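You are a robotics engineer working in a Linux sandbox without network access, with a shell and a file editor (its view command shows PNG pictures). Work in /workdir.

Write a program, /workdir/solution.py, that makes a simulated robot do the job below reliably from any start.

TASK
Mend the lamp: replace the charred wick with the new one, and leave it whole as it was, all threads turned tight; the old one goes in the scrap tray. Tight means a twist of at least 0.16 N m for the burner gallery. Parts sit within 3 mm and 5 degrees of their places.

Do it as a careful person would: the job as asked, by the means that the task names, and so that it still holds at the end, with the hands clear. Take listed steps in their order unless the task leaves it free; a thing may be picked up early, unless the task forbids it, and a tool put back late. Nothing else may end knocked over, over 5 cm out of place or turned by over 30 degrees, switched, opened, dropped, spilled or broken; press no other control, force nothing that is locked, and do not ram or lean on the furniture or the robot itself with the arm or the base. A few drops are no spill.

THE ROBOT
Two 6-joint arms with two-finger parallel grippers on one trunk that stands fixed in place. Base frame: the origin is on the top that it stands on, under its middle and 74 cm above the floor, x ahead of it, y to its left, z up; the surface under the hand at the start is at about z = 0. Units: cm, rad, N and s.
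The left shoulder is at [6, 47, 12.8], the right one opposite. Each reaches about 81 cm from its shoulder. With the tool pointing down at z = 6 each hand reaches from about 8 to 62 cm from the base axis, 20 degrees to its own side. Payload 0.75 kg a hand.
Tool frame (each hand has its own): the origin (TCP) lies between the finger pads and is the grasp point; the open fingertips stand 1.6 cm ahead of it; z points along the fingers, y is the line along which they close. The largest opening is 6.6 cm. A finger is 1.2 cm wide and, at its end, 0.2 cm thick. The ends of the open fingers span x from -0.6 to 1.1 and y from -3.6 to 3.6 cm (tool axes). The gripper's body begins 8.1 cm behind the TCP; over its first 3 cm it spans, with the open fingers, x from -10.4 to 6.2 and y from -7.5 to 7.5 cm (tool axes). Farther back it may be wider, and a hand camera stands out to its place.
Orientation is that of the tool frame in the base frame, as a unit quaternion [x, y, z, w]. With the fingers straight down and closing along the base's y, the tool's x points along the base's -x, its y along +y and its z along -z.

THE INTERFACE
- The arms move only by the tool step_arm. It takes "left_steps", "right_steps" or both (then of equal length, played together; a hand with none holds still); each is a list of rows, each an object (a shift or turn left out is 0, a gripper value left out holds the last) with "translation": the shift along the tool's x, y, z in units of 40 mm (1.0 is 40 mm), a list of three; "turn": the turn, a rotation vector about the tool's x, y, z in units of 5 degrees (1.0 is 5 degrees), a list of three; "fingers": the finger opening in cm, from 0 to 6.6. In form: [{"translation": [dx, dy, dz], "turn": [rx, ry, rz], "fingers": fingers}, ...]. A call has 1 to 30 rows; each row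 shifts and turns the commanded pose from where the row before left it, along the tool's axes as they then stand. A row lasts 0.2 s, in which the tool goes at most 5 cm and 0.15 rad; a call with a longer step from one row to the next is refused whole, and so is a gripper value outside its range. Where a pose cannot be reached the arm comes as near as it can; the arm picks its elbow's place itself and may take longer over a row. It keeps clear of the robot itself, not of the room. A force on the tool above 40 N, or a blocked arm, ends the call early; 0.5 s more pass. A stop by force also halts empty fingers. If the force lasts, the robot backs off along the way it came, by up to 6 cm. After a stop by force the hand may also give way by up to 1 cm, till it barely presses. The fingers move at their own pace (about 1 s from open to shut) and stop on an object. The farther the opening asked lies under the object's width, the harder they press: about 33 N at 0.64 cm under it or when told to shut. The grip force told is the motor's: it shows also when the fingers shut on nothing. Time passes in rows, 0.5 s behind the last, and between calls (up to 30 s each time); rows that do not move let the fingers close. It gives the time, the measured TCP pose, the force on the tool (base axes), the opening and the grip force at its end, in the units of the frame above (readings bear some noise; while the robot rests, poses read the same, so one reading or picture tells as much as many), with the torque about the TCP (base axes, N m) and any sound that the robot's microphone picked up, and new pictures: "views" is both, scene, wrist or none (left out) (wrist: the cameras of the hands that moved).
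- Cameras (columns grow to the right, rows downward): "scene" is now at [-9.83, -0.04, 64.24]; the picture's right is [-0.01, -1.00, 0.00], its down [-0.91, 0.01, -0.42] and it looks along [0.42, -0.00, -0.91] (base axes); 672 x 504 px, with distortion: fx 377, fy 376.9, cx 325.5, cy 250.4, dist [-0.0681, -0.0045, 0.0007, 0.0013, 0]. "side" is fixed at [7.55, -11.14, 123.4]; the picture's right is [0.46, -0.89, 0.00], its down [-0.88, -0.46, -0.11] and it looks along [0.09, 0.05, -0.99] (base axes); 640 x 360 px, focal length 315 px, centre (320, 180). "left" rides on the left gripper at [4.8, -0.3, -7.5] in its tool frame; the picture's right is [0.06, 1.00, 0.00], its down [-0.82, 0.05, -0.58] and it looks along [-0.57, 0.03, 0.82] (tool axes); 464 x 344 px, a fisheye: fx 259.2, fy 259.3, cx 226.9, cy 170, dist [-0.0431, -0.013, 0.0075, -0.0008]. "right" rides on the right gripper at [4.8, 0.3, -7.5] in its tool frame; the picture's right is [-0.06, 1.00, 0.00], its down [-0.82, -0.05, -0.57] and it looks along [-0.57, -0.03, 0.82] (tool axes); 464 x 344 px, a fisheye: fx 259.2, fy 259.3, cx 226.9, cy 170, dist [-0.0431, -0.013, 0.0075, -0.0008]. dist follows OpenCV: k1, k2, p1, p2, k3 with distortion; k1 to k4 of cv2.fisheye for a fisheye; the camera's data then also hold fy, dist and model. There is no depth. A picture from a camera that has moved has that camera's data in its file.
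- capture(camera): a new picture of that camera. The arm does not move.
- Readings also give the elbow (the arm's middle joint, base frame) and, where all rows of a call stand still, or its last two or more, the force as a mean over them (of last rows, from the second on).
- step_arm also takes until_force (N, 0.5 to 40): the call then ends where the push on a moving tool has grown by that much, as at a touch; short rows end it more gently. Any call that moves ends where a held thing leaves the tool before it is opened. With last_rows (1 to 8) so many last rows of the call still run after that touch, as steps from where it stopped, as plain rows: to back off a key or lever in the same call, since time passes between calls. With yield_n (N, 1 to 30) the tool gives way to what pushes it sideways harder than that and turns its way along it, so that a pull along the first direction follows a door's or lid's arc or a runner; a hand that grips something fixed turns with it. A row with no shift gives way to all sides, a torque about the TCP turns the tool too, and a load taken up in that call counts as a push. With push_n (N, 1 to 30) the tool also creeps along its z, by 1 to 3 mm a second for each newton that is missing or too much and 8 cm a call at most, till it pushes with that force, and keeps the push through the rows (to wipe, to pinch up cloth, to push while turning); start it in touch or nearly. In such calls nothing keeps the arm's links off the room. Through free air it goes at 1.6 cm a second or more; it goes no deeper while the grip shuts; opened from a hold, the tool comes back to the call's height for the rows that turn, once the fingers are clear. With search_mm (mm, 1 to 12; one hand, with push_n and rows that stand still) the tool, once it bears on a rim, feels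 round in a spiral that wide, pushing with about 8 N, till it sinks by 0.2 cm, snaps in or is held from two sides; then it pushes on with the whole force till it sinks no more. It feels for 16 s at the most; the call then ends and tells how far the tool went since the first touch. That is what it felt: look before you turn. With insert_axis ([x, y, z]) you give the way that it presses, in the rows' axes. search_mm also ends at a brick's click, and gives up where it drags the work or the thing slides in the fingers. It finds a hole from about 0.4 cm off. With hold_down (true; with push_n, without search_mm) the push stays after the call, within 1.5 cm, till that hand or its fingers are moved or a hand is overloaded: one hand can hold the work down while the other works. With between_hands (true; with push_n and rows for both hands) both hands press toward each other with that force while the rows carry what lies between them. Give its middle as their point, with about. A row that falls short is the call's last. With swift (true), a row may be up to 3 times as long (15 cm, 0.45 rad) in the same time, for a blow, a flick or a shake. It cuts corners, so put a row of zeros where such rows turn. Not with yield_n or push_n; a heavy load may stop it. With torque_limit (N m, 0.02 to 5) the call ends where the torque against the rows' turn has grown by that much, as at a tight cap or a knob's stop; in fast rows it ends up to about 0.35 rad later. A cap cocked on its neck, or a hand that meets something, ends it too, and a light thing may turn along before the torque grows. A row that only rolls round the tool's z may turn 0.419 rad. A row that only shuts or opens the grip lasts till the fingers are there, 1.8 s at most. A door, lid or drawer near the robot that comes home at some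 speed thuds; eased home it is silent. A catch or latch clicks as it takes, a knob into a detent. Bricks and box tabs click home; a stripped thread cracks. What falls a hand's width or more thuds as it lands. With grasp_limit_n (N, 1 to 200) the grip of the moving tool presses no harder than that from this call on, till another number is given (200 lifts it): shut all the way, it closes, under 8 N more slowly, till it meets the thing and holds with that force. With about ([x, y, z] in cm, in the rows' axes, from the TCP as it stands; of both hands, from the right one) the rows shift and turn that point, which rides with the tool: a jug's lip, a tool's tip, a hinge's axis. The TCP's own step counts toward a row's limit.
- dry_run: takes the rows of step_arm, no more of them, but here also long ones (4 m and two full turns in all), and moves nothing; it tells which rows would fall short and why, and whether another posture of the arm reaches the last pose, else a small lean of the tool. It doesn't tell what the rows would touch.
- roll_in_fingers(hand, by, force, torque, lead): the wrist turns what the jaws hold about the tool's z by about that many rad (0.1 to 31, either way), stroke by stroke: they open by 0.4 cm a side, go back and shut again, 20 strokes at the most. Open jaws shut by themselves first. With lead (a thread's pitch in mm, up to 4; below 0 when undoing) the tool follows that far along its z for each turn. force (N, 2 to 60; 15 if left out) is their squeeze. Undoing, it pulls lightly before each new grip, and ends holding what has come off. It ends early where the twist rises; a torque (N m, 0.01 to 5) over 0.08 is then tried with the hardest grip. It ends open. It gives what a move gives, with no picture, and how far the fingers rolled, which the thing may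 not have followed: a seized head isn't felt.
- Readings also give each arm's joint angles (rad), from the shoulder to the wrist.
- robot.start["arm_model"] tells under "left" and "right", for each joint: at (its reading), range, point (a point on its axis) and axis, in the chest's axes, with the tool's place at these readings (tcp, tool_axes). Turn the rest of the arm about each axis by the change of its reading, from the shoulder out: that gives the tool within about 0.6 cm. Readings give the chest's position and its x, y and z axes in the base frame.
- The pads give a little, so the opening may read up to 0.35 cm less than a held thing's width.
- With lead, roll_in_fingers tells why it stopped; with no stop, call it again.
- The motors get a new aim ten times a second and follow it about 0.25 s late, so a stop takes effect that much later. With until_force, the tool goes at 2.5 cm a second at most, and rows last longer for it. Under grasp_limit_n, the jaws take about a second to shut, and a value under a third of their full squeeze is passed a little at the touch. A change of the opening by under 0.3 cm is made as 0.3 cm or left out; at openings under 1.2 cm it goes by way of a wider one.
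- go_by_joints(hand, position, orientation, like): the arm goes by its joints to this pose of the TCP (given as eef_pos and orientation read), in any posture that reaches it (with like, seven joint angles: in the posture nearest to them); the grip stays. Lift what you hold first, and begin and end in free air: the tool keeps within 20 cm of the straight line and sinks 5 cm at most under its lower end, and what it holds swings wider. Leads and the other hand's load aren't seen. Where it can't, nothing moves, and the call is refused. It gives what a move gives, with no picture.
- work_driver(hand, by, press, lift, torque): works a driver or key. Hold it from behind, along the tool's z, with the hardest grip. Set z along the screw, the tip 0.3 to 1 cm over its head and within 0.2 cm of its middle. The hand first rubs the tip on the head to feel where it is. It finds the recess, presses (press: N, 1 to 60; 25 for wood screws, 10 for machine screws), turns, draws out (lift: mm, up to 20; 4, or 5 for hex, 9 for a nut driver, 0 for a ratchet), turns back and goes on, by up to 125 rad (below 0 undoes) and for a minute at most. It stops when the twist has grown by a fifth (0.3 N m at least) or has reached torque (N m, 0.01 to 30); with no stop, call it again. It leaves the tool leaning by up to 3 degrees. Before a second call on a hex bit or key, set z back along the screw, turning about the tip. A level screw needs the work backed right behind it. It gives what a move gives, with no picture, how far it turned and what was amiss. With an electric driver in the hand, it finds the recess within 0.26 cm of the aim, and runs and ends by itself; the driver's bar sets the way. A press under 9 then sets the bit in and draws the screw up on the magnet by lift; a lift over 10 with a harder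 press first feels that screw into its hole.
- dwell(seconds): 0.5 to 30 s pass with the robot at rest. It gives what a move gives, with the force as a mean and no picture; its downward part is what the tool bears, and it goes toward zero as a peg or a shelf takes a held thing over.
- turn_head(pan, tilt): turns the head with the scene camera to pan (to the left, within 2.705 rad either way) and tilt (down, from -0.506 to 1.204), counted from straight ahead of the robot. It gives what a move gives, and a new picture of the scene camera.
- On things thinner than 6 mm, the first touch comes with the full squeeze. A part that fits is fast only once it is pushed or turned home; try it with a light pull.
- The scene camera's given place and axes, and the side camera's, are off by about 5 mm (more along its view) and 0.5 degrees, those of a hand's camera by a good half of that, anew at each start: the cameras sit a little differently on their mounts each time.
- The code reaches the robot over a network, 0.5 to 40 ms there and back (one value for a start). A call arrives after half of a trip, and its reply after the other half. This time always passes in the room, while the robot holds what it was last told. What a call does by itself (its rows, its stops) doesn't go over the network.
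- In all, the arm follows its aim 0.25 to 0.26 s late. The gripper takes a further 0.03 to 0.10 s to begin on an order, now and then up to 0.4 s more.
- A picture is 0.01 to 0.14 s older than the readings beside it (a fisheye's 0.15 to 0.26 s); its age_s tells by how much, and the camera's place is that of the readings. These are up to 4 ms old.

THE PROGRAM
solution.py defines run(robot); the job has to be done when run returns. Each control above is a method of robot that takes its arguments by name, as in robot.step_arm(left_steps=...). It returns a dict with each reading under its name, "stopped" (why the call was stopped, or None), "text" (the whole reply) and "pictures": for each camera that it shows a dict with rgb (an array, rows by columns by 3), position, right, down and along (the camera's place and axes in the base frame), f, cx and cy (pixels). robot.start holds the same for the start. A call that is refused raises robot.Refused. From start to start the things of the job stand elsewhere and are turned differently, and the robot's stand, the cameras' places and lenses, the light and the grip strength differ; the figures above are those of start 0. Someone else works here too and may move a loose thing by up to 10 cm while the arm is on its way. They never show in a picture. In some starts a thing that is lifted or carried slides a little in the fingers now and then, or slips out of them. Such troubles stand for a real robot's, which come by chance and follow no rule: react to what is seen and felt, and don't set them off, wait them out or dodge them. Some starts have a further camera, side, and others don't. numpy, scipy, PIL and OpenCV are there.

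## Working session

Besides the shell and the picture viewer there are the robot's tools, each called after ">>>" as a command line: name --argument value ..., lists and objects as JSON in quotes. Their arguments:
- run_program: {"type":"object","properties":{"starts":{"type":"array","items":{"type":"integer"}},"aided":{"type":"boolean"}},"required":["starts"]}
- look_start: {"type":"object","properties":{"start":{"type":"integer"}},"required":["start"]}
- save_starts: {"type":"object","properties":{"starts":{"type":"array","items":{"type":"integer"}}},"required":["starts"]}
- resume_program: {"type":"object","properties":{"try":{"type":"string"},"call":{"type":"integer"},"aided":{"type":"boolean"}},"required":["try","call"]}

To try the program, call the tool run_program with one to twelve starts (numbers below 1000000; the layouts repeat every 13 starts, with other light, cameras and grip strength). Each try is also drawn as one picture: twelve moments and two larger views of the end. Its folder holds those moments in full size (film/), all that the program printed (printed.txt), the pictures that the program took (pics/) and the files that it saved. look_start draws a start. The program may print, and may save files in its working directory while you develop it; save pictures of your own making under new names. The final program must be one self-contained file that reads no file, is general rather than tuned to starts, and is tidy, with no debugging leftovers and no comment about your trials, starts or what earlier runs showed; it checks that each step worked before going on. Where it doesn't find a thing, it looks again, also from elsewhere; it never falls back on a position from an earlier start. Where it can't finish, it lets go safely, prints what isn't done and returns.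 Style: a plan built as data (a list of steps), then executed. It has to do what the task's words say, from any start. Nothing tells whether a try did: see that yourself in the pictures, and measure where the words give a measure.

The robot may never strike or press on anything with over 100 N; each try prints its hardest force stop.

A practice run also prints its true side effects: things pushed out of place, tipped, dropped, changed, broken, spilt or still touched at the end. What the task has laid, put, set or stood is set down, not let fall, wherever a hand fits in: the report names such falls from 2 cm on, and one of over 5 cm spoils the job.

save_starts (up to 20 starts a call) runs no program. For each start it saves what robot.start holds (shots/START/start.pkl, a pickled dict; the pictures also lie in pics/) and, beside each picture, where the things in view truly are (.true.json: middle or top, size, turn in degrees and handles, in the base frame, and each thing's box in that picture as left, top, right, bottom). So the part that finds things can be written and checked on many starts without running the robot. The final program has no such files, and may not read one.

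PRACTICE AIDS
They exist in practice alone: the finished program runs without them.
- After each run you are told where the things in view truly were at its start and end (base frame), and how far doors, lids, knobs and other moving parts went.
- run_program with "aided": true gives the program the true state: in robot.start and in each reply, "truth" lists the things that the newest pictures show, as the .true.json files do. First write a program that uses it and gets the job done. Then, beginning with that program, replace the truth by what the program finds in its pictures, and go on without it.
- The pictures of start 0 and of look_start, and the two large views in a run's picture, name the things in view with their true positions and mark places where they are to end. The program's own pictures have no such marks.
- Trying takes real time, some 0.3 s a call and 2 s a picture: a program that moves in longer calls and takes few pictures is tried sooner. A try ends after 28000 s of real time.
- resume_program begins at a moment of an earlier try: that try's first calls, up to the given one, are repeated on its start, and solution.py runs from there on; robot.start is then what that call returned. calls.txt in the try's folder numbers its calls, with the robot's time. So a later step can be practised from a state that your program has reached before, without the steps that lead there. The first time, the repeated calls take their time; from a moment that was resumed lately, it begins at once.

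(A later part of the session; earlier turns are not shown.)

```bash
cd /workdir; cat src/c_things.py; cat src/d_arm.py
```

```text
# ---------------------------------------------------------------- the things of the job

BASE = Shape(
    [(0, 0, 'vague'), (6.15, 0), (6.21, 0.45, 'brass'), (2.3, 1.98), (2.4, 2.66), (4.01, 3.59), (4.89, 4.47),
     (5.51, 5.66), (5.52, 6.36), (4.8, 7.96), (4.2, 8.45), (2.84, 8.95), (2.0, 9.2, 'vague'), (2.05, 10.4),
     (0.99, 10.4, 'brass'), (0.97, 13.77, 'gilt'), (0.76, 13.76, 'dark'), (0.76, 10.5), (0, 10.5)],
    [(6.87, 13.03, 'brass'), (7.98, 12.98), (8.24, 14.0), (7.8, 13.23), (6.87, 13.05)])
HOLDER = Shape([(0, 0, 'vague'), (2.6, 0, 'brass'), (2.6, 1.6), (0.75, 1.6, 'plain'), (0, 1.6)])
TRAY_PATTERN = [(-8, 8, -6.5, 6.5, -0.15), (-7, 7, -5.6, 5.6, -0.5), (-5.8, 5.8, -4.4, 4.6, 0.15),
                (-4.5, 4.5, 0.45, 3.55, 1.0), (-3.7, 3.7, 1.3, 2.7, 0.35)]
LEAFLET_PATTERN = [(-25, 21, -3.5, 0, 0.0), (-25, -21.5, 0, 2, 0.0), (-21, 21, 0, 2, 1.0)]
LEAFLET_PRISM = (22.5, [(-0.5, 0), (13.2, 27), (19.5, 0)])
TRAY_PRISM = (6.5, [(-5, 0), (-5, 2.2), (5, 2.2), (5, 0)])
TRAY_FLOOR = 0.4


@dataclass(eq=False)
class Part:
    name: str
    shape: Shape
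    home: float       # height of its foot on the lamp
    entry: float      # height of its foot where it first meets the lamp
    grip: float       # height above its foot at which it is taken
    bite: tuple       # the point of the tool that goes there
    width: float      # what the jaws read on it
    squeeze: float    # N
    leans: tuple      # leans of the tool that suit it, best first
    slack: float = 0.3    # cm off its seat from which it is seated anew


SHADE = Part('shade', Shape(
    [(7.47, 0, 'green'), (7.27, 1.79), (6.67, 2.95), (5.76, 4.6), (4.2, 5.7), (2.88, 6.57), (2.93, 8.19),
     (2.71, 8.17, 'white'), (2.72, 6.55, 'plain'), (5.6, 4.6), (7.35, 0)]),
    home=13.2, entry=24.7, grip=7.5, bite=(0.3, 0, 1.0), width=5.85, squeeze=20, leans=(25, 32, 40), slack=0.2)
CHIMNEY = Part('chimney', Shape(
    [(2.5, 0, 'mirror'), (2.65, 1.4), (2.97, 4.9), (2.58, 6.6), (2.07, 8.75), (2.04, 13.35, 'white'),
     (2.05, 13.5), (1.85, 13.5), (1.86, 13.33)]),
    home=11.2, entry=15.5, grip=11.8, bite=(0.3, 0, 0.5), width=4.0, squeeze=20, leans=(20, 28, 36), slack=0.25)
SPREADER = Part('flame spreader', Shape(
    [(0, 0, 'vague'), (0.68, 0), (0.7, 2.2), (1.77, 2.22, 'mirror'), (1.78, 3.1, 'bevel'), (1.64, 3.3, 'mirror'),
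     (0, 3.3)]),
    home=12.2, entry=13.8, grip=2.8, bite=(0.35, 0, 0.7), width=3.45, squeeze=200, leans=(15, 22, 30))
GALLERY = Part('burner gallery', Shape(
    [(2.1, 0, 'vague'), (2.6, 0, 'brass'), (2.6, 1.7), (2.84, 3.36), (2.53, 1.7), (1.96, 1.7), (1.96, 3.98, 'gilt'),
     (1.64, 3.98, 'dark'), (1.6, 2.0, 'vague'), (1.6, 1.0), (2.1, 1.0), (2.1, 0)]),
    home=9.2, entry=14.0, grip=2.5, bite=(0, 0, 0), width=5.45, squeeze=200, leans=(0,))
OLD_WICK = Part('charred wick', Shape(
    [(1.16, 0, 'vague'), (1.9, 0), (1.9, 0.2), (1.53, 0.2), (1.53, 1.2, 'dark'), (1.53, 3.55), (1.16, 3.55),
     (1.16, 2.4, 'vague'), (1.16, 0)]),
    home=10.4, entry=13.8, grip=2.8, bite=(0.35, 0, 0.7), width=2.98, squeeze=10, leans=(10, 20))
NEW_WICK = Part('new wick', Shape(
    [(1.16, 0, 'vague'), (1.9, 0), (1.9, 0.2), (1.54, 0.2, 'plain'), (1.55, 1.67, 'blue'), (1.5, 1.87, 'plain'),
     (1.53, 3.55, 'white'), (1.16, 3.55, 'dark'), (1.14, 1.0, 'vague'), (1.16, 0)]),
    home=10.4, entry=13.8, grip=2.8, bite=(0.35, 0, 0.7), width=2.98, squeeze=10, leans=(10, 20, 30))
WHOLE_LAMP = BASE.carrying(SHADE.shape, SHADE.home).carrying(CHIMNEY.shape, CHIMNEY.home)

THREAD_PITCH, THREAD_TURNS = 0.2, 3
TIGHT = 0.30          # N m above the running twist; the job asks for 0.16


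# ---------------------------------------------------------------- the arms

JOINTS = [0, 1, 3, 4, 5, 6]                                  # the third of the seven readings is no joint
PLAY = np.array([5.0, 7.5, 8.0, 2.0, 2.5, 3.5]) * 1e-3       # rad by which friction holds a joint behind its order
LEAST_MOVE = np.array([1.0, 0.9, 1.2, 2.0, 2.0, 4.0]) * 1e-3
STIFFNESS = np.array([200, 250, 200, 80, 80, 10]) * 100.0    # N cm for a rad
OPEN = 6.6

# The inner edge of a finger as its camera sees it, and the outlines of what it hides (tool frame, jaws shut).
FINGER_EDGE = np.array([(1.604, 1.971, -2.2), (0.886, 0.028, 1.704), (-0.11, -0.005, 1.615), (-2.562, 0.69, -5.0)])
FINGER_OUTLINES = [np.vstack([FINGER_EDGE, [(-3.1, 0.85, -6.6), (-3, 4, -7), (1.8, 2.9, -4)]]),
                   np.array([(2.1, 0.9, -3.2), (2.1, 3.2, -3.2), (2.1, 3.4, -4.8), (0, 4, -7.2), (-3, 4, -7.2),
                             (-3, 0.9, -7.2)])]

# Balls (x, y, z, radius) that fill a finger and the rest of the hand, in the tool frame.
FINGER_BALLS = np.array([(0.4, 0.2, 1.1, 0.7), (0.2, 0.7, -0.6, 1.2), (0, 1.2, -2.6, 1.8), (-1, 1.4, -5.2, 1.9),
                         (1, 1.4, -5.2, 1.9)])
HAND_BALLS = np.array([(-0.3, y, -8.7, 2.1) for y in (-5.8, -3, 0, 3, 5.8)]
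                      + [(4.7, y, -8.4, 1.8) for y in (-1, 1)] + [(3.8, 0, -10.5, 2.0)]
                      + [(x, 0, -11.5, 2.7) for x in (-5, -8.2)] + [(0, 0, z, 3.8) for z in (-13, -16.5, -20)])


class Chain:
    """The kinematics of one arm; joint angles may come in batches."""

    def __init__(self, start, side):
        model = {key: np.array(value) for key, value in start['arm_model'][side].items()}
        chest, axes = np.array(start['chest position']), np.array(start['chest axes'])
        self.zero, self.range = model['at'][JOINTS], model['range'][JOINTS]
        self.points, self.axes = model['point'][JOINTS] @ axes + chest, model['axis'][JOINTS] @ axes
        self.axes /= norm(self.axes, axis=1, keepdims=True)
        self.skews = np.cross(np.eye(3), self.axes[:, None])
        self.tcp = model['tcp'] @ axes + chest
        self.tool = Rotation.from_matrix((model['tool_axes'] @ axes).T).as_matrix()
        self.shoulder, self.sense = self.points[1], np.sign(self.axes[0, 2])

    def corrected(self, errors):
        """The chain with six joint offsets and a turn of the tool."""
        other = copy.copy(self)
        other.zero, other.tool = self.zero - errors[:6], self.tool @ turn_by(errors[6:9])
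        return other

    def links(self, q):
        """The tool's place and frame, and a point and the axis of each joint."""
        angle = (q - self.zero)[..., None, None]
        turns = np.eye(3) + np.sin(angle) * self.skews + (1 - np.cos(angle)) * self.skews @ self.skews
        frame, shift, points, axes = turns[..., 0, :, :] * 0 + np.eye(3), 0.0, [], []
        for i in range(6):
            points.append(frame @ self.points[i] + shift)
            axes.append(frame @ self.axes[i])
            frame = frame @ turns[..., i, :, :]
            shift = points[-1] - frame @ self.points[i]
        return frame @ self.tcp + shift, frame @ self.tool, np.stack(points, -2), np.stack(axes, -2)

    def pose(self, q):
        return self.links(q)[:2]

    def heading(self, point):
        away = point - self.shoulder
        return np.degrees(np.arctan2(away[..., 1], away[..., 0]))

    def solve(self, place, frame, q, locked=()):
        """Joint angles for a pose, from q on, and by how much (cm) they miss it."""
        for _ in range(40):
            tcp, tool, points, axes = self.links(q)
            miss = np.concatenate([place - tcp, 20 * turn_of(frame @ np.swapaxes(tool, -1, -2))], -1)
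            jac = np.concatenate([np.cross(axes, tcp[..., None, :] - points), 20 * axes], -1)
            jac[..., list(locked), :] = 0
            step = np.linalg.solve(jac @ np.swapaxes(jac, -1, -2) + 0.5 * np.eye(6), jac @ miss[..., None])[..., 0]
            most = np.abs(step).max(-1, keepdims=True)
            q = np.clip(q + step / np.maximum(1, most / 0.3), self.range[:, 0] + 0.02, self.range[:, 1] - 0.02)
            if most.max() < 2e-5:
                break
        return q, norm(miss, axis=-1)

    def posture(self, place, frame):
        """Joint angles for a pose with the elbow up and the forearm unrolled, and their miss."""
        heading = np.radians(self.heading(place - 20 * frame[..., 2]))
        twist = heading - np.arctan2(-frame[..., 0, 1], frame[..., 1, 1]) + np.pi
        q = np.zeros(heading.shape + (6,)) + [0, 0, 1.2, 0, 1.2, 0]
        q[..., 0], q[..., 5] = self.sense * heading, self.sense * (twist % (2 * np.pi) - np.pi)
        return self.solve(place, frame, self.solve(place, frame, q, locked=[3])[0])

    def balls(self, q, opening, load=()):
        """Centres and radii of balls that fill the forearm, the hand and its load."""
        tcp, tool, points, _ = self.links(q)
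        finger = FINGER_BALLS + [0, opening / 2, 0, 0]
        local = np.vstack([finger, finger * [1, -1, 1, 1], HAND_BALLS, np.reshape(load, (-1, 4))])
        hand = tcp[..., None, :] + local[:, :3] @ np.swapaxes(tool, -1, -2)
        elbow, wrist = points[..., 2:3, :], (tcp - 20 * tool[..., 2])[..., None, :]
        forearm = elbow + np.linspace(0, 0.85, 6)[:, None] * (wrist - elbow)
        return np.concatenate([hand, forearm], -2), np.r_[local[:, 3], np.full(6, 4.5)]


class Arm:
    """One arm, steered by its joints so that their friction is made up for."""

    def __init__(self, robot, side):
        self.robot, self.side, self.other = robot, side, None
        self.motor = self.chain = Chain(robot.start, side)
        self.errors, self.heard = np.zeros(9), ''
        self.friction = np.c_[np.zeros(6), PLAY]                 # per joint: bias and play of its order
        self.doubt = np.array([np.diag([0.004, 0.25 * play]) ** 2 for play in PLAY])
        self.read(robot.start)
        self.order = self.q
        camera, (tcp, tool) = Picture(robot.start['pictures'][side]), self.motor.pose(self.q)
        self.mount = (tool.T @ (camera.place - tcp), tool.T @ camera.frame)

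    def read(self, reply):
        own = {key[len(self.side) + 1:]: value for key, value in reply.items() if key.startswith(self.side + '_')}
        tool = Rotation.from_quat(own['orientation']).as_matrix()
        self.q = self.motor.solve(np.array(own['eef_pos']), tool, np.array(own['joint angles'])[JOINTS])[0]
        self.opening, self.torque = own['gripper_width'], np.array(own['torque'])
        self.force = np.array(own.get('mean force', own['contact_force']))
        self.heard += str(reply.get('heard') or '')
        if reply.get('stopped'):
            self.order = self.q

    def send(self, rows, **options):
        for first in range(0, len(rows), 30):
            reply = self.robot.step_arm(**{self.side + '_steps': rows[first:first + 30]}, **options)
            self.read(reply)
            self.other.read(reply)
            if reply['stopped']:
                raise Trouble(f"the {self.side} arm was stopped: {reply['stopped']}")
        return reply

    def pose(self):
        return self.chain.pose(self.q)

    def rows_to(self, order):
        """The rows that take the standing order to a new one."""
        count = int(np.abs(order - self.order).sum() / 0.14) + 1
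        while True:
            places, frames = self.motor.pose(np.linspace(self.order, order, count + 1))
            shifts = np.einsum('nij,ni->nj', frames[:-1], np.diff(places, axis=0))
            if norm(shifts, axis=1).max() < 4.5:
                break
            count += 1
        turns = np.degrees(turn_of(np.swapaxes(frames[:-1], 1, 2) @ frames[1:]))
        self.order = order
        return [{'translation': (shift / 4).tolist(), 'turn': (turn / 5).tolist()} for shift, turn in zip(shifts, turns)]

    def follow(self, path, learn=True):
        """Go through a list of joint angles. In free air, learn from where the joints come to rest."""
        start = aim = self.q
        way, rows = np.zeros(6), []
        for q in path:
            moves = np.abs(q - aim) > LEAST_MOVE
            way, aim = np.where(moves, np.sign(q - aim), way), np.where(moves, q, aim)
            rows += self.rows_to(aim + self.friction[:, 0] + way * self.friction[:, 1])
        self.send(rows + [{}, {}])
        if learn:
            self.doubt[:, 0, 0] += 4e-4 ** 2 + 3e-3 ** 2 * np.abs(self.q - start).sum()
            basis = np.c_[np.ones(6), way] * np.abs(way)[:, None]
            spread = np.einsum('jab,jb->ja', self.doubt, basis)
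            gain = spread / ((spread * basis).sum(1, keepdims=True) + 2e-3 ** 2)
            self.friction += gain * np.clip(aim - self.q, -0.01, 0.01)[:, None]
            self.doubt -= gain[:, :, None] * spread[:, None, :]

    def relax(self):
        self.follow([self.q], learn=False)

    def line(self, place, frame, pace):
        """Joint angles along the straight way to a pose, `pace` cm a row."""
        tcp, tool = self.pose()
        turn = turn_of(tool.T @ frame)
        count = int(max(norm(place - tcp), 15 * norm(turn)) / pace) + 1
        path = [self.q]
        for share in np.arange(1, count + 1) / count:
            q, miss = self.chain.solve(tcp + share * (place - tcp), tool @ turn_by(share * turn), path[-1])
            if miss > 0.6:
                raise Trouble(f'the {self.side} arm cannot reach {np.round(place)}')
            path.append(q)
        return path[1:]

    def move(self, place, frame=None, pace=1.2, within=0.3, learn=True):
        """Go straight to a pose, and correct till the tool is within so many cm."""
        frame = self.pose()[1] if frame is None else frame
        for _ in range(5):
            self.follow(self.line(place, frame, pace), learn)
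            tcp, tool = self.pose()
            if norm(tcp - place) < within and np.degrees(norm(turn_of(tool.T @ frame))) < 0.3 + 3 * within:
                break

    def feel_down(self, goal, frame, touch, beyond):
        """Step down through the goal till something resists, or `beyond` it; tells how far past it the tool got.

        Nothing is expected in its way till `touch` cm past the goal (negative: before it)."""
        ahead = past = goal[2] - self.pose()[0][2]
        while past < beyond:
            ahead += 0.2
            self.follow([self.chain.solve(goal - ahead * UP, frame, self.q)[0]], learn=ahead < touch)
            past = goal[2] - self.pose()[0][2]
            if self.force[2] + 10 * (ahead - past) > (12 if ahead < touch else 9.5):
                break
        return past

    def press(self, place, frame, force):
        """Order the soft joints so far beyond a pose that the tool, if it is held there, presses with a force."""
        q = self.chain.solve(place, frame, self.q)[0]
        tcp, _, points, axes = self.chain.links(q)
        self.follow([q + np.cross(axes, tcp - points) @ force / STIFFNESS], learn=False)

    def jaws(self, opening, squeeze=200):
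        self.send([{'fingers': float(min(opening, OPEN))}], grasp_limit_n=squeeze)
        self.send([{}, {}])
        self.doubt[:, 0, 0] += 2e-3 ** 2

    def look(self):
        """A picture of the hand's camera, placed by the corrected chain, with the fingers masked."""
        picture = Picture(self.send([{}], views='wrist')['pictures'][self.side])
        picture.q, picture.opening = self.q, self.opening
        return self.placed(picture)

    def placed(self, picture):
        v, u = np.indices(picture.hidden.shape)
        mask = (np.hypot(u - picture.centre[0], v - picture.centre[1]) > 0.95 * picture.focal[0]).astype(np.uint8)
        for corners in FINGER_OUTLINES:
            border = np.linspace(corners, np.roll(corners, -1, 0), 8, axis=1).reshape(-1, 3) + [0, picture.opening / 2, 0]
            for mirror in (1, -1):
                pixels = picture.seen_from(*self.mount).pixels(border * [1, mirror, 1])
                cv2.fillPoly(mask, [np.round(pixels).astype(np.int32)], 1)
        picture.hidden = cv2.dilate(mask, np.ones((7, 7), np.uint8)) > 0
        tcp, tool = self.chain.pose(picture.q)
        return picture.seen_from(tcp + tool @ self.mount[0], tool @ self.mount[1])

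    def find_mount(self, picture):
        """Correct the camera's place on the hand by the fingers' edges in a picture."""
        points, tangents = [], []
        for mirror in (1, -1):
            corners = (FINGER_EDGE + [0, picture.opening / 2, 0]) * [1, mirror, 1]
            for a, b, span in zip(corners, corners[1:], [(0.3, 0.95, 16), (0.2, 0.8, 8), (0.04, 0.9, 24)]):
                points += [a + share * (b - a) for share in np.linspace(*span)]
                tangents += [mirror * (a - b)] * span[2]
        points, count, (place, frame) = np.array(points), len(points), self.mount
        normals = normals_of(picture.seen_from(place, frame), points, np.array(tangents))

        def pixels(x):
            return picture.seen_from(place + x[:3], frame @ turn_by(x[3:])).pixels(points)

        dim = cv2.GaussianBlur(np.minimum(picture.rgb.max(2), 100).astype(np.float32), (0, 0), 1.5)
        shifts = np.stack(np.meshgrid(*[np.arange(-0.8, 0.81, 0.16)] * 3), -1).reshape(-1, 1, 3)
        tried = picture.seen_from(place, frame).pixels(points - shifts)
        contrast = (sample(dim, tried + 2 * normals) - sample(dim, tried - 2 * normals)).mean(1)
        x = np.r_[shifts[contrast.argmax(), 0], 0, 0, 0]
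        for reach in (5, 4, 3, 2, 2):
            edges = Edges(points, pixels(x), normals, np.tile(GREY, (count, 1)), np.zeros(count, bool))
            targets, strength = seek_edges(picture.blurred(0.6), edges, reach, 6)
            x = least_squares(lambda x: np.r_[((pixels(x) - targets) * normals).sum(1) * (strength > 0) / 0.4,
                                              x / np.repeat([0.3, 0.005], 3)], x, count, 2, reach)
        self.mount = (place + x[:3], frame @ turn_by(x[3:]))

    def calibrate(self, views, landmark):
        """Fit the joints' offsets to views (q, Pose in the tool frame) of one upright point; tells where that lies."""
        q = np.array([q for q, _ in views])
        points, axes = np.array([(seen.foot, seen.axis) for _, seen in views]).transpose(1, 0, 2)[..., None]
        spreads = np.r_[0.04, 0.015, 0.015, [0.05] * 3, [0.005] * 3, 0.5, 0.5]

        def residuals(x):
            tcp, tool = self.motor.corrected(x).pose(q)
            off = tcp + (tool @ points)[..., 0] - landmark - flat(x[9:])
            return np.r_[off.ravel() / 0.1, (tool @ axes)[:, :2].ravel() / 0.004, x / spreads]

        x = least_squares(residuals, np.r_[self.errors, 0, 0], 5 * len(views), 6, 2.5)
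        if np.abs(residuals(x)[:3 * len(views)]).max() > 8:
            raise Trouble(f'the views of the {self.side} camera do not agree')
        self.errors, self.chain = x[:9], self.motor.corrected(x)
        return landmark + flat(x[9:])
```

```bash
cd /workdir; cat src/e_room.py; sed -n 1,330p src/f_job.py
```

```text
# ---------------------------------------------------------------- room to move

# Upright cylinders (radius, bottom, top) round the lamp's axis and the robot's fixed parts.
BASE_BULK = [(6.3, 0, 9), (8.3, 7.5, 14)]
ARM_STAND = [(11.5, 0, 2), (7, 0, 17)]
TRUNK = [(5.5, 0, 6), (4.3, 0, 12)]
MAST_BALLS = np.vstack([np.linspace((0, 0, 10, 3), (-17.5, 0, 54, 3), 20), (-16, 0, 63, 10)])
MARGINS = (3.0, 2.0, 1.0)                        # cm that a route keeps clear, best first
SWEEP = np.array([45, 45, 35, 15, 20, 5])        # about how many cm the hand sweeps for a rad of each joint


def bulk_of(shape, bottom=0.0):
    """Stacked cylinders (radius, bottom, top) that hold a shape."""
    cuts = np.linspace(0, shape.height, 4 if shape.radius > 4 else 2)
    radii, heights = shape.circles.T
    return [(radii[heights >= low - 1].max(), bottom + low, bottom + high) for low, high in zip(cuts, cuts[1:])]


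def balls_of(shape, pose):
    """Points (balls without radius) round a shape in a pose."""
    points = [r * level(azimuth) + z * UP for r, low, high in bulk_of(shape)
              for z in np.linspace(low, high, 2 + int((high - low) / 3)) for azimuth in np.arange(0, 360, 360 / (6 + int(r)))]
    return np.c_[pose.foot + points @ frame_along(pose.axis).T, np.zeros(len(points))]


def prism(centre, yaw, half_width, section):
    """The sides of a prism that lies along a yaw; its section lists (depth, height) corners."""
    return ConvexHull([centre + along * level(yaw) + depth * level(yaw + 90) + height * UP
                       for along in (-half_width, half_width) for depth, height in section]).equations


class Room:
    """What an arm has to keep clear of."""

    def __init__(self):
        self.cylinders, self.balls, self.hulls = np.array([(0, 0, *cylinder) for cylinder in TRUNK]), MAST_BALLS, []

    def add_cylinders(self, centre, cylinders):
        self.cylinders = np.vstack([self.cylinders] + [(*centre[:2], *cylinder) for cylinder in cylinders])

    def add_balls(self, centres, radii):
        self.balls = np.vstack([self.balls, np.c_[centres, radii]])

    def clearance(self, centres, radii, floor=True):
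        """The least gap between a set of balls (or each of a batch of sets) and the room."""
        x, y, r, low, high = self.cylinders.T
        aside = np.hypot(centres[..., :1] - x, centres[..., 1:2] - y) - r
        over = np.maximum(low - centres[..., 2:], centres[..., 2:] - high)
        gaps = [(np.hypot(np.maximum(aside, 0), np.maximum(over, 0)) + np.minimum(np.maximum(aside, over), 0)).min(-1),
                (cdist(centres.reshape(-1, 3), self.balls[:, :3]) - self.balls[:, 3]).min(1).reshape(centres.shape[:-1])]
        gaps += [-depth_in(hull, centres) for hull in self.hulls] + [centres[..., 2]] * floor
        return (np.min(gaps, 0) - radii).min(-1)

    def screening(self, picture, bench):
        """The picture with only what it shows of the open bench."""
        ends = picture.on_level(np.stack(np.meshgrid(*[np.arange(2.5, size, 6) for size in picture.size]), -1), 0)
        shares = np.linspace(0, 1, 30)[:, None] ** 2 * min(0.9, 30 / picture.place[2])
        points = ends[..., None, :] + shares * (picture.place - ends)[..., None, :]
        return picture.masked((self.clearance(points, 0, False) < 0) | (depth_in(bench, ends) < 0.5))


def waypoints(chain, ends):
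    """Three sets of postures on a grid round the ends, with the tool held as at either end, or halfway."""
    places = chain.pose(ends)[0]
    headings, reaches = chain.heading(places), norm(flat(chain.shoulder) - places * [1, 1, 0], axis=1)
    grid = np.stack(np.meshgrid(np.r_[headings, headings.min() - 14:headings.max() + 15:10], np.r_[reaches, 22:57:7],
                                np.r_[places[:, 2] + 2, 12:45:5]), -1).reshape(-1, 3)
    stops = flat(chain.shoulder) + [reach * level(heading) + height * UP for heading, reach, height in grid]
    for model in np.linspace(*ends, 3):
        place, frame = chain.pose(model)
        swing = np.radians(grid[:, :1] - chain.heading(place))
        q, miss = chain.solve(stops, turn_by(swing * UP) @ frame, model + chain.sense * swing * np.eye(6)[0])
        yield q[miss < 0.3]


def shortest_route(sets, free):
    """Corners of a short free way from the first node of the first set to its second one, or None."""
    nodes = np.vstack(sets)
    lengths = [cdist(nodes * SWEEP, each * SWEEP) for each in sets if len(each)]
    near = np.hstack([np.argsort(np.argsort(block, axis=1), axis=1) < 24 for block in lengths])
    near[:, :2] = False
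    lengths = np.hstack(lengths)
    costs = csr_matrix((2 + lengths + lengths ** 2 / 30) * (near | near.T))
    for _ in range(200):
        onward, route = dijkstra(costs, indices=1, return_predecessors=True, limit=900)[1], [0]
        while onward[route[-1]] >= 0:
            route.append(onward[route[-1]])
        if route[-1] != 1:
            return None
        blocked = [(a, b) for a, b in zip(route, route[1:]) if not free(nodes[a], nodes[b])]
        for a, b in blocked:
            costs[a, b] = costs[b, a] = 999
        if not blocked:
            corners = [0]
            while corners[-1] != 1:
                corners.append(next(b for b in route[::-1] if free(nodes[corners[-1]], nodes[b])))
            return list(nodes[corners[1:]])
    return None


def plan_route(arm, goal, room, load):
    """Corners, in joint angles, by which the arm gets to the goal clear of the room."""
    chain, ends = arm.chain, np.array([arm.q, goal])

    def gaps(q):
        return room.clearance(*chain.balls(q, arm.opening, load))

    def free(a, b):
        path = np.linspace(a, b, int(norm((a - b) * SWEEP) / 1.5) + 2)
        need = np.min(end_gaps - 0.3 + 0.12 * cdist(chain.pose(path)[0], places), axis=1)
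        return (gaps(path) > np.minimum(need, margin)).all()

    places, end_gaps, margin = chain.pose(ends)[0], gaps(ends), MARGINS[0]
    if free(*ends):
        return [goal]
    sets = [(q, gaps(q)) for q in waypoints(chain, ends) if len(q)]
    for margin in MARGINS:
        corners = shortest_route([ends] + [q[gap > margin] for q, gap in sets], free)
        if corners:
            return corners
    raise Trouble(f'the {arm.side} arm finds no clear way to {np.round(places[1])}')


def eased_path(start, corners, pace):
    """Rows of joint angles through the corners, slowing down at each."""
    path = []
    for a, b in zip([start] + corners, corners):
        span = max(norm((b - a) * [50, 50, 40, 20, 25, 0]), 20 * abs(b - a)[5])
        shares = np.linspace(0, 1, int(1.5 * span / pace) + 2)[1:, None]
        path += list(a + shares ** 2 * (3 - 2 * shares) * (b - a))
    return path


# ---------------------------------------------------------------- the job

WORK_AREA = np.array([20.0, -10.0, 0.0])
LAMP_VIEWS = [(15, 30, 8, 0), (15, 18, 22, 0), (11, 27, 25, 0), (8, 31, 15, 40), (6, 31, 15, -40)]  # back, up, lean, roll
STAND_OFF = 6.0                         # cm back along the fingers, where the hand looks before it grips
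MOVED_AT_MOST = 12.0                    # cm round its last place in which a thing is sought first
FINGERTIP = FINGER_EDGE[1] * [1, 0, 1]
HOLD_LEAN, HOLD_SHORT, HOLD_HEIGHT = 60, 3.6, 1.0    # how the open left fingers stand astride the lamp's foot
HOLD_FORCE = 22.0
STROKE = 150                            # degrees that the wrist rolls to either side
NUDGES = [(0, 0), (0, 0), (0.12, 0), (-0.12, 0), (0, 0.12), (0, -0.12)]


class Job:
    """What is known of the bench, and the steps of the job. The right hand works; the left one steadies the lamp."""

    def __init__(self, robot):
        self.robot = robot
        self.left, self.right = Arm(robot, 'left'), Arm(robot, 'right')
        self.left.other, self.right.other = self.right, self.left
        self.cameras = [camera for camera in ('scene', 'side') if camera in robot.start['pictures']]
        self.pans = (-0.7, 0.4, -0.2) if 'head pan, tilt' in robot.start else ()
        self.bench = self.lamp = self.tray = self.leaflet = self.holder = None
        self.mounted = [OLD_WICK, GALLERY, SPREADER, CHIMNEY, SHADE]
        self.loose = {}                          # part: its Pose on the bench
        self.held = self.in_hand = None          # the right hand's part, and its Pose in the tool frame
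        self.steadied = None                     # the lamp's place and the left arm's order when that pressed
        self.unwound = 0.0                       # degrees by which the gallery is undone

    def pose_of(self, part):
        if part is self.held:
            return self.in_hand.out_of(*self.right.pose())
        return self.loose.get(part) or self.seat_of(part)

    def seat_of(self, part):
        risen = THREAD_PITCH * np.clip(self.unwound / 360, 0, THREAD_TURNS) * (part is GALLERY)
        return self.lamp.moved((part.home + risen) * UP)

    def note(self, part, loose=None, in_hand=None):
        """Keep in mind that a part is now loose, or in the hand, or else on the lamp."""
        self.mounted = [other for other in self.mounted if other is not part] + [part] * (not (loose or in_hand))
        self.loose = {other: pose for other, pose in {**self.loose, part: loose}.items() if pose}
        if in_hand or self.held is part:
            self.held, self.in_hand = in_hand and part, in_hand

    # ------------------------------------------------------------ looking

    def overviews(self):
        """New wide pictures, from one place after another."""
        for camera in self.cameras:
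            yield Picture(self.robot.capture(camera=camera)['pictures'][camera])
        for pan in self.pans:
            yield Picture(self.robot.turn_head(pan=pan, tilt=1.15)['pictures']['scene'])

    def scan(self, picture):
        """Find in a wide picture the things that are not known yet, and follow those that were moved."""
        def find(shape, known, first_guess, radius, others=()):
            guess, radius = (known.foot, MOVED_AT_MOST) if known else (first_guess, radius)
            seen = sight(picture, shape, [Pose(flat(guess), UP)], radius, others, tilt=0.3)
            place = flat(seen.at(shape.height / 2))
            return Pose(place, UP) if seen.share > 0.72 and (not known or norm(place - guess) > 2.5) else known

        self.lamp = find(self.lamp_shape(), self.lamp, WORK_AREA, 32, self.round_about(self.left))
        if self.lamp is None:
            return
        if self.bench is None:
            self.bench = find_bench(picture, self.lamp.foot)
        if self.leaflet is None:
            score, *where = find_pattern(picture, LEAFLET_PATTERN, WORK_AREA, 55, 0, range(-150, -29, 3), 0.7, self.bench)
            self.leaflet = where if score > 0.55 else None
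        self.find_tray(picture)
        lamp = [(self.lamp_shape(), self.lamp)]
        self.holder = find(HOLDER, self.holder, self.lamp.foot + [0, 15, 0], 25, lamp)
        if NEW_WICK not in self.mounted + [self.held]:
            wick = find(NEW_WICK.shape, self.loose.get(NEW_WICK), WORK_AREA, 42, lamp)
            if wick:
                self.note(NEW_WICK, loose=wick)

    def find_tray(self, picture):
        """Tell whether the tray is seen. Less is asked of the match where the tray stood before."""
        picture = self.room(self.right, ['tray', 'lamp']).screening(picture, self.bench)
        centre = self.tray[0] if self.tray else WORK_AREA
        for radius, least in [(MOVED_AT_MOST, 0.48), (1.5, 0.35)] if self.tray else [(40, 0.45)]:
            score, *where = find_pattern(picture, TRAY_PATTERN, centre, radius, TRAY_FLOOR, range(0, 360, 8), 0.4, self.bench)
            if score > least:
                if picture.fisheye or not self.tray or norm(where[0] - centre) > 2.5:
                    self.tray = where
                return True
        return False

    def lamp_shape(self):
        return WHOLE_LAMP if SHADE in self.mounted else BASE

    def round_about(self, arm, but=None):
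        """The (shape, pose) of the parts on the open lamp and in the hand, which hide things in its pictures."""
        parts = [] if SHADE in self.mounted else self.mounted + [self.held] * (arm is self.right)
        return [(part.shape, self.pose_of(part)) for part in parts if part not in (None, but)]

    def see_lamp(self, arm, picture):
        """The lamp in a hand's picture, near where it was or else farther off."""
        shape, others = self.lamp_shape(), self.round_about(arm)
        seen = fit_shape(picture, shape, self.lamp, others, 12, tilt=1.5)
        for radius in (3, MOVED_AT_MOST):
            if seen.share < 0.65 or seen.count < 80:
                seen = sight(picture, shape, [self.lamp], radius, others if radius < 5 else [], 0.7, 1.5)
        if seen.share < 0.5 or seen.count < 60:
            raise Trouble('the lamp is not seen where it stood')
        if arm is self.right:
            self.lamp = seen.upright(13.5)
        return seen

    def see_part(self, part, picture, radius=1.0, guesses=None, tilt=2.0):
        """A part near where it is thought to be, or None."""
        guesses = guesses or [self.pose_of(part).moved(rise * UP) for rise in (0, -0.4, 0.4)]
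        others = self.round_about(self.right, part) + [(BASE, self.lamp)]
        seen = sight(picture, part.shape, guesses, radius, others, 0.7, tilt)
        return seen if seen.share > 0.6 and seen.count > 15 else None

    def see_held(self, picture):
        """Check that the part is still in the hand, and measure how it sits there: it may have slid or tipped."""
        part, (place, frame) = self.held, self.right.pose()
        if self.right.opening < part.width - 0.8:
            raise Trouble(f'the {part.name} has slipped out of the fingers')
        slid = [self.pose_of(part).moved(rise * UP) for rise in (0, -0.5, 0.5, -1.0, -1.5)]
        seen = self.see_part(part, picture, 0.8, slid, 4.0)
        if seen is None or seen.share < 0.75:
            tipped = [pose.tipped(angle * frame[:, 1], part.grip) for pose in slid for angle in (-0.18, 0.18)]
            seen = self.see_part(part, picture, 0.8, slid + tipped, 4.0)
        if seen is None:
            raise Trouble(f'the {part.name} is not seen well in the fingers')
        self.note(part, in_hand=seen.into(place, frame))

    def view_lamp(self, arm, centre, back, height, lean, roll):
        """A hand's picture of the whole lamp, or None if there is no room to take it."""
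        heading = arm.chain.heading(centre)
        frame = tool_frame(heading, lean, roll)
        places = flat(centre) + height * UP - np.outer(back + np.arange(0, 12, 2), level(heading))
        fine = self.ease(arm, places, np.array([frame] * len(places)), self.room(arm)) > 2
        if not fine.any():
            return None
        self.travel(arm, places[fine.argmax()], frame)
        return arm.look()

    def view_from_above(self, centre, height, swing=0):
        """The right hand's picture of a place, if it can be from a swing (degrees) off the arm's heading."""
        arm, options = self.right, []
        for step, rise in np.ndindex(9, 4):
            azimuth, high = arm.chain.heading(centre) + swing + 25 * (step - 4), height + 4 * rise
            place, frame = centre + high * UP - (0.55 * high - 2) * level(azimuth), tool_frame(azimuth, 10)
            options.append((self.ease(arm, place, frame, self.room(arm)) - 0.25 * abs(step - 4) - 0.4 * rise, place, frame))
        self.travel(arm, *max(options, key=lambda option: option[0])[1:])
        return arm.look()

    def view_tray(self):
        """Find the scrap tray from close by."""
        for height in (15, 22, 15):
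            before = self.tray[0]
            picture = self.view_from_above(before, height)
            if self.find_tray(picture) and norm(self.tray[0] - before) < 3:
                return picture
        raise Trouble('the scrap tray is not seen where it stood')

    def search_for(self, part):
        """Look for a part that is not where it was: from above that place, then over the whole bench."""
        last = Pose(flat(self.pose_of(part).foot), UP)
        seen = self.see_part(part, self.view_from_above(last.foot, part.shape.height + 14), 16, [last])
        if seen is None or seen.share < 0.7:
            self.stand_clear(self.right)
            sightings = (self.see_part(part, picture, 30, [last], 0.3) for picture in self.overviews())
            seen = next((each for each in sightings if each and each.share > 0.72), None)
        if seen is None:
            raise Trouble(f'the {part.name} is not found standing on the bench')
        self.note(part, loose=Pose(flat(seen.foot), UP))

    # ------------------------------------------------------------ getting about

    def room(self, arm, but=()):
        room = Room()
        for each in (self.left, self.right):
            room.add_cylinders(each.chain.shoulder, ARM_STAND)
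        room.add_balls(*arm.other.chain.balls(arm.other.q, arm.other.opening))
        if self.lamp and 'lamp' not in but:
            room.add_cylinders(self.lamp.foot, BASE_BULK)
            for part in self.mounted:
                room.add_cylinders(self.lamp.foot, bulk_of(part.shape, part.home))
        for part, pose in self.loose.items():
            if part not in but:
                room.add_cylinders(pose.foot, bulk_of(part.shape))
        if self.holder:
            room.add_cylinders(self.holder.foot, bulk_of(HOLDER))
        for name, size in (('leaflet', LEAFLET_PRISM), ('tray', TRAY_PRISM)):
            if getattr(self, name) and name not in but:
                room.hulls.append(prism(*getattr(self, name), *size))
        return room

    def travel(self, arm, place, frame):
        goal, miss = arm.chain.posture(place, frame)
        if miss > 0.3:
            raise Trouble(f'the {arm.side} arm cannot reach {np.round(place)}')
        load = balls_of(self.held.shape, self.in_hand) if self.held and arm is self.right else ()
        arm.follow(eased_path(arm.q, plan_route(arm, goal, self.room(arm), load), 2.5))

    def stand_clear(self, arm):
        self.travel(arm, flat(arm.chain.shoulder) + [24, 0, 36], tool_frame(0, 20))

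    def ease(self, arm, places, frames, room, floor=True):
        """How well poses suit an arm: their clearance in cm, less if it is stretched or its wrist straight."""
        q, miss = arm.chain.posture(places, frames)
        gap = room.clearance(*arm.chain.balls(q, OPEN), floor)
        stretch = norm(places - 20 * frames[..., 2] - arm.chain.shoulder, axis=-1)
        merit = np.minimum(gap, 3) - 0.5 * np.maximum(stretch - 56, 0) - 8 * np.maximum(0.3 - np.abs(q[..., 4]), 0)
        return np.where(miss < 0.3, merit, -99)

    def hand_for(self, foot):
        """The tool's pose that holds the part upright with its foot there."""
        lean = np.degrees(np.arctan2(-self.in_hand.axis[0], -self.in_hand.axis[2]))
        frame = tool_frame(self.right.chain.heading(foot), lean)
        frame = turn_onto(frame @ self.in_hand.axis, UP) @ frame
        return foot - frame @ self.in_hand.foot, frame

    def way_to(self, part, pose):
        """The frame in which the hand best takes a part, so that it also gets it over the lamp."""
        arm, options = self.right, []
        room = self.room(arm, [part, 'lamp'] if part in self.mounted else [part])
        for rank, lean in enumerate(part.leans):
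            over = tool_frame(arm.chain.heading(self.lamp.foot), lean)
            high = self.ease(arm, self.lamp.at(part.entry + 1.5 + part.grip) - over @ part.bite, over, Room(), False)
            for swing in (0, -20, 20, -40, 40, -65, 65, -90, 90):
                frame = tool_frame(arm.chain.heading(pose.foot) + swing, lean)
                places = pose.at(part.grip) - frame @ part.bite - np.outer([0, STAND_OFF], frame[:, 2])
                merit = min(high, self.ease(arm, places, np.array([frame] * 2), room, False).min())
                options.append((merit - 0.25 * rank - 0.012 * abs(swing), merit, frame))
        _, merit, frame = max(options, key=lambda option: option[0])
        if merit < -2:
            raise Trouble(f'the hand cannot get at the {part.name}')
        return frame

    def way_to_foot(self):
        """The pose from which the left hand best reaches for the lamp's foot."""
        arm, options = self.left, []
        room = self.room(arm, ['lamp'])
        for swing in range(-40, 41, 8):
            azimuth = arm.chain.heading(self.lamp.foot) + swing
            frame, inward = tool_frame(azimuth, HOLD_LEAN), level(azimuth)
            tips = flat(self.lamp.foot) + [HOLD_HEIGHT * UP - HOLD_SHORT * inward, 4 * UP - 10 * inward]
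            places = tips - frame @ FINGERTIP
            merit = self.ease(arm, places, np.array([frame] * 2), room, False).min()
            options.append((merit - 0.015 * abs(swing), places[1], frame))
        return max(options, key=lambda option: option[0])[1:]

    def free_spot(self):
        """A place on the bench for the held part that is in the way of nothing still to be done."""
        arm, part = self.right, self.held
        headings, reaches = np.stack(np.meshgrid(np.arange(15, 130, 2.5), np.arange(20, 66, 1.5)), 0).reshape(2, -1)
        turns = turn_by(np.radians(headings)[:, None] * UP)
        spots = flat(arm.chain.shoulder) + reaches[:, None] * turns[..., 0]
        room, needed = self.room(arm), self.room(arm)
        needed.add_cylinders(self.lamp.foot, [(9, 0, 11), (13, 11, 40)])
        needed.add_balls(*self.left.chain.balls(self.left.chain.posture(*self.way_to_foot())[0], OPEN))
        visits = [self.tray[0]] + [pose.foot for other, pose in self.loose.items() if other is NEW_WICK]
        for centre in visits:
            needed.add_cylinders(centre, [(5, 0, 5), (11, 5, 40)])
        body = balls_of(part.shape, Pose(np.zeros(3), UP))
        merit = np.minimum(needed.clearance(spots[:, None] + body[:, :3], 0, False), 3)
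        merit = np.minimum(merit, depth_in(self.bench, spots) - part.shape.radius)
        keep = merit > 0
        spots, turns, reaches, merit = spots[keep], turns[keep], reaches[keep], merit[keep]
        ahead = flat(arm.chain.shoulder) + [40, 0, 0]
        place, frame = self.hand_for(ahead)
        places, frames = spots + turns @ (place - ahead), turns @ frame
        for shift in (0, 6 * UP, -STAND_OFF * frames[..., 2]) if len(spots) else ():
            merit = np.minimum(merit, self.ease(arm, places + shift, frames, room, False))
        if not (merit > 0.3).any():
            raise Trouble(f'there is no room for the {part.name}')
        apart = np.minimum(cdist(spots, visits).min(1), 35)
        awkward = 0.005 * np.abs(reaches - 42) + 1.5 * (spots[:, 0] < 12) * (spots[:, 1] > -18)
        return spots[np.argmax(merit + 0.003 * part.shape.height * apart - awkward - 99 * (merit <= 0.3))]

    # ------------------------------------------------------------ taking and leaving parts

    def locate(self, part, picture):
        """Where a part is, by a close picture; None if it is not there."""
        if part in self.mounted:
            self.see_lamp(self.right, picture)
            return (self.see_part(part, picture) if part in (SHADE, CHIMNEY) else None) or self.seat_of(part)
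        seen = self.see_part(part, picture, 2.0) or self.see_part(part, picture, MOVED_AT_MOST)
        if seen:
            self.note(part, loose=seen.upright(part.grip))
        return seen and self.loose[part]

    def approach(self, part):
        """Bring the open hand before a part; its pose as seen from there, and the frame to take it in."""
        arm = self.right
        for _ in range(4):
            expected = self.pose_of(part)
            frame = self.way_to(part, expected)
            self.travel(arm, expected.at(part.grip) - frame @ part.bite - STAND_OFF * frame[:, 2], frame)
            pose = self.locate(part, arm.look())
            if pose is None:
                self.search_for(part)
            elif norm(pose.at(part.grip) - expected.at(part.grip)) < 2:
                return pose, frame
        raise Trouble(f'the {part.name} does not stay where it is seen')

    def grip(self, part, pose, frame):
        """Close the hand on a part, coming along the fingers."""
        arm, place = self.right, pose.at(part.grip) - frame @ part.bite
        arm.move(place - 2.5 * frame[:, 2], frame, within=0.15)
        arm.move(place, frame, pace=0.5, within=0.1)
        arm.jaws(0, part.squeeze)
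        if abs(arm.opening - part.width) > 0.45:
            raise Trouble(f'the jaws read {arm.opening} cm on the {part.name}')

    def let_go(self):
        arm = self.right
        arm.relax()
        arm.jaws(OPEN)
        place, frame = arm.pose()
        arm.move(place - 2.5 * frame[:, 2], frame, pace=0.5)
        arm.move(place - STAND_OFF * frame[:, 2], frame)

    def pull(self, most):
        """Draw upward with a force that grows to so many newtons; tells whether the gripped part came free."""
        arm = self.right
        arm.heard, (place, frame) = '', arm.pose()
        for force in np.arange(4.5, most, 1.5):
            arm.press(place + 0.04 * force * UP, frame, 0.5 * force * UP)
            if arm.pose()[0][2] > place[2] + 0.5 or arm.force[2] < -35:
                break
        if arm.heard or (arm.pose()[0][2] > place[2] + 0.5 and arm.force[2] > -15):
```

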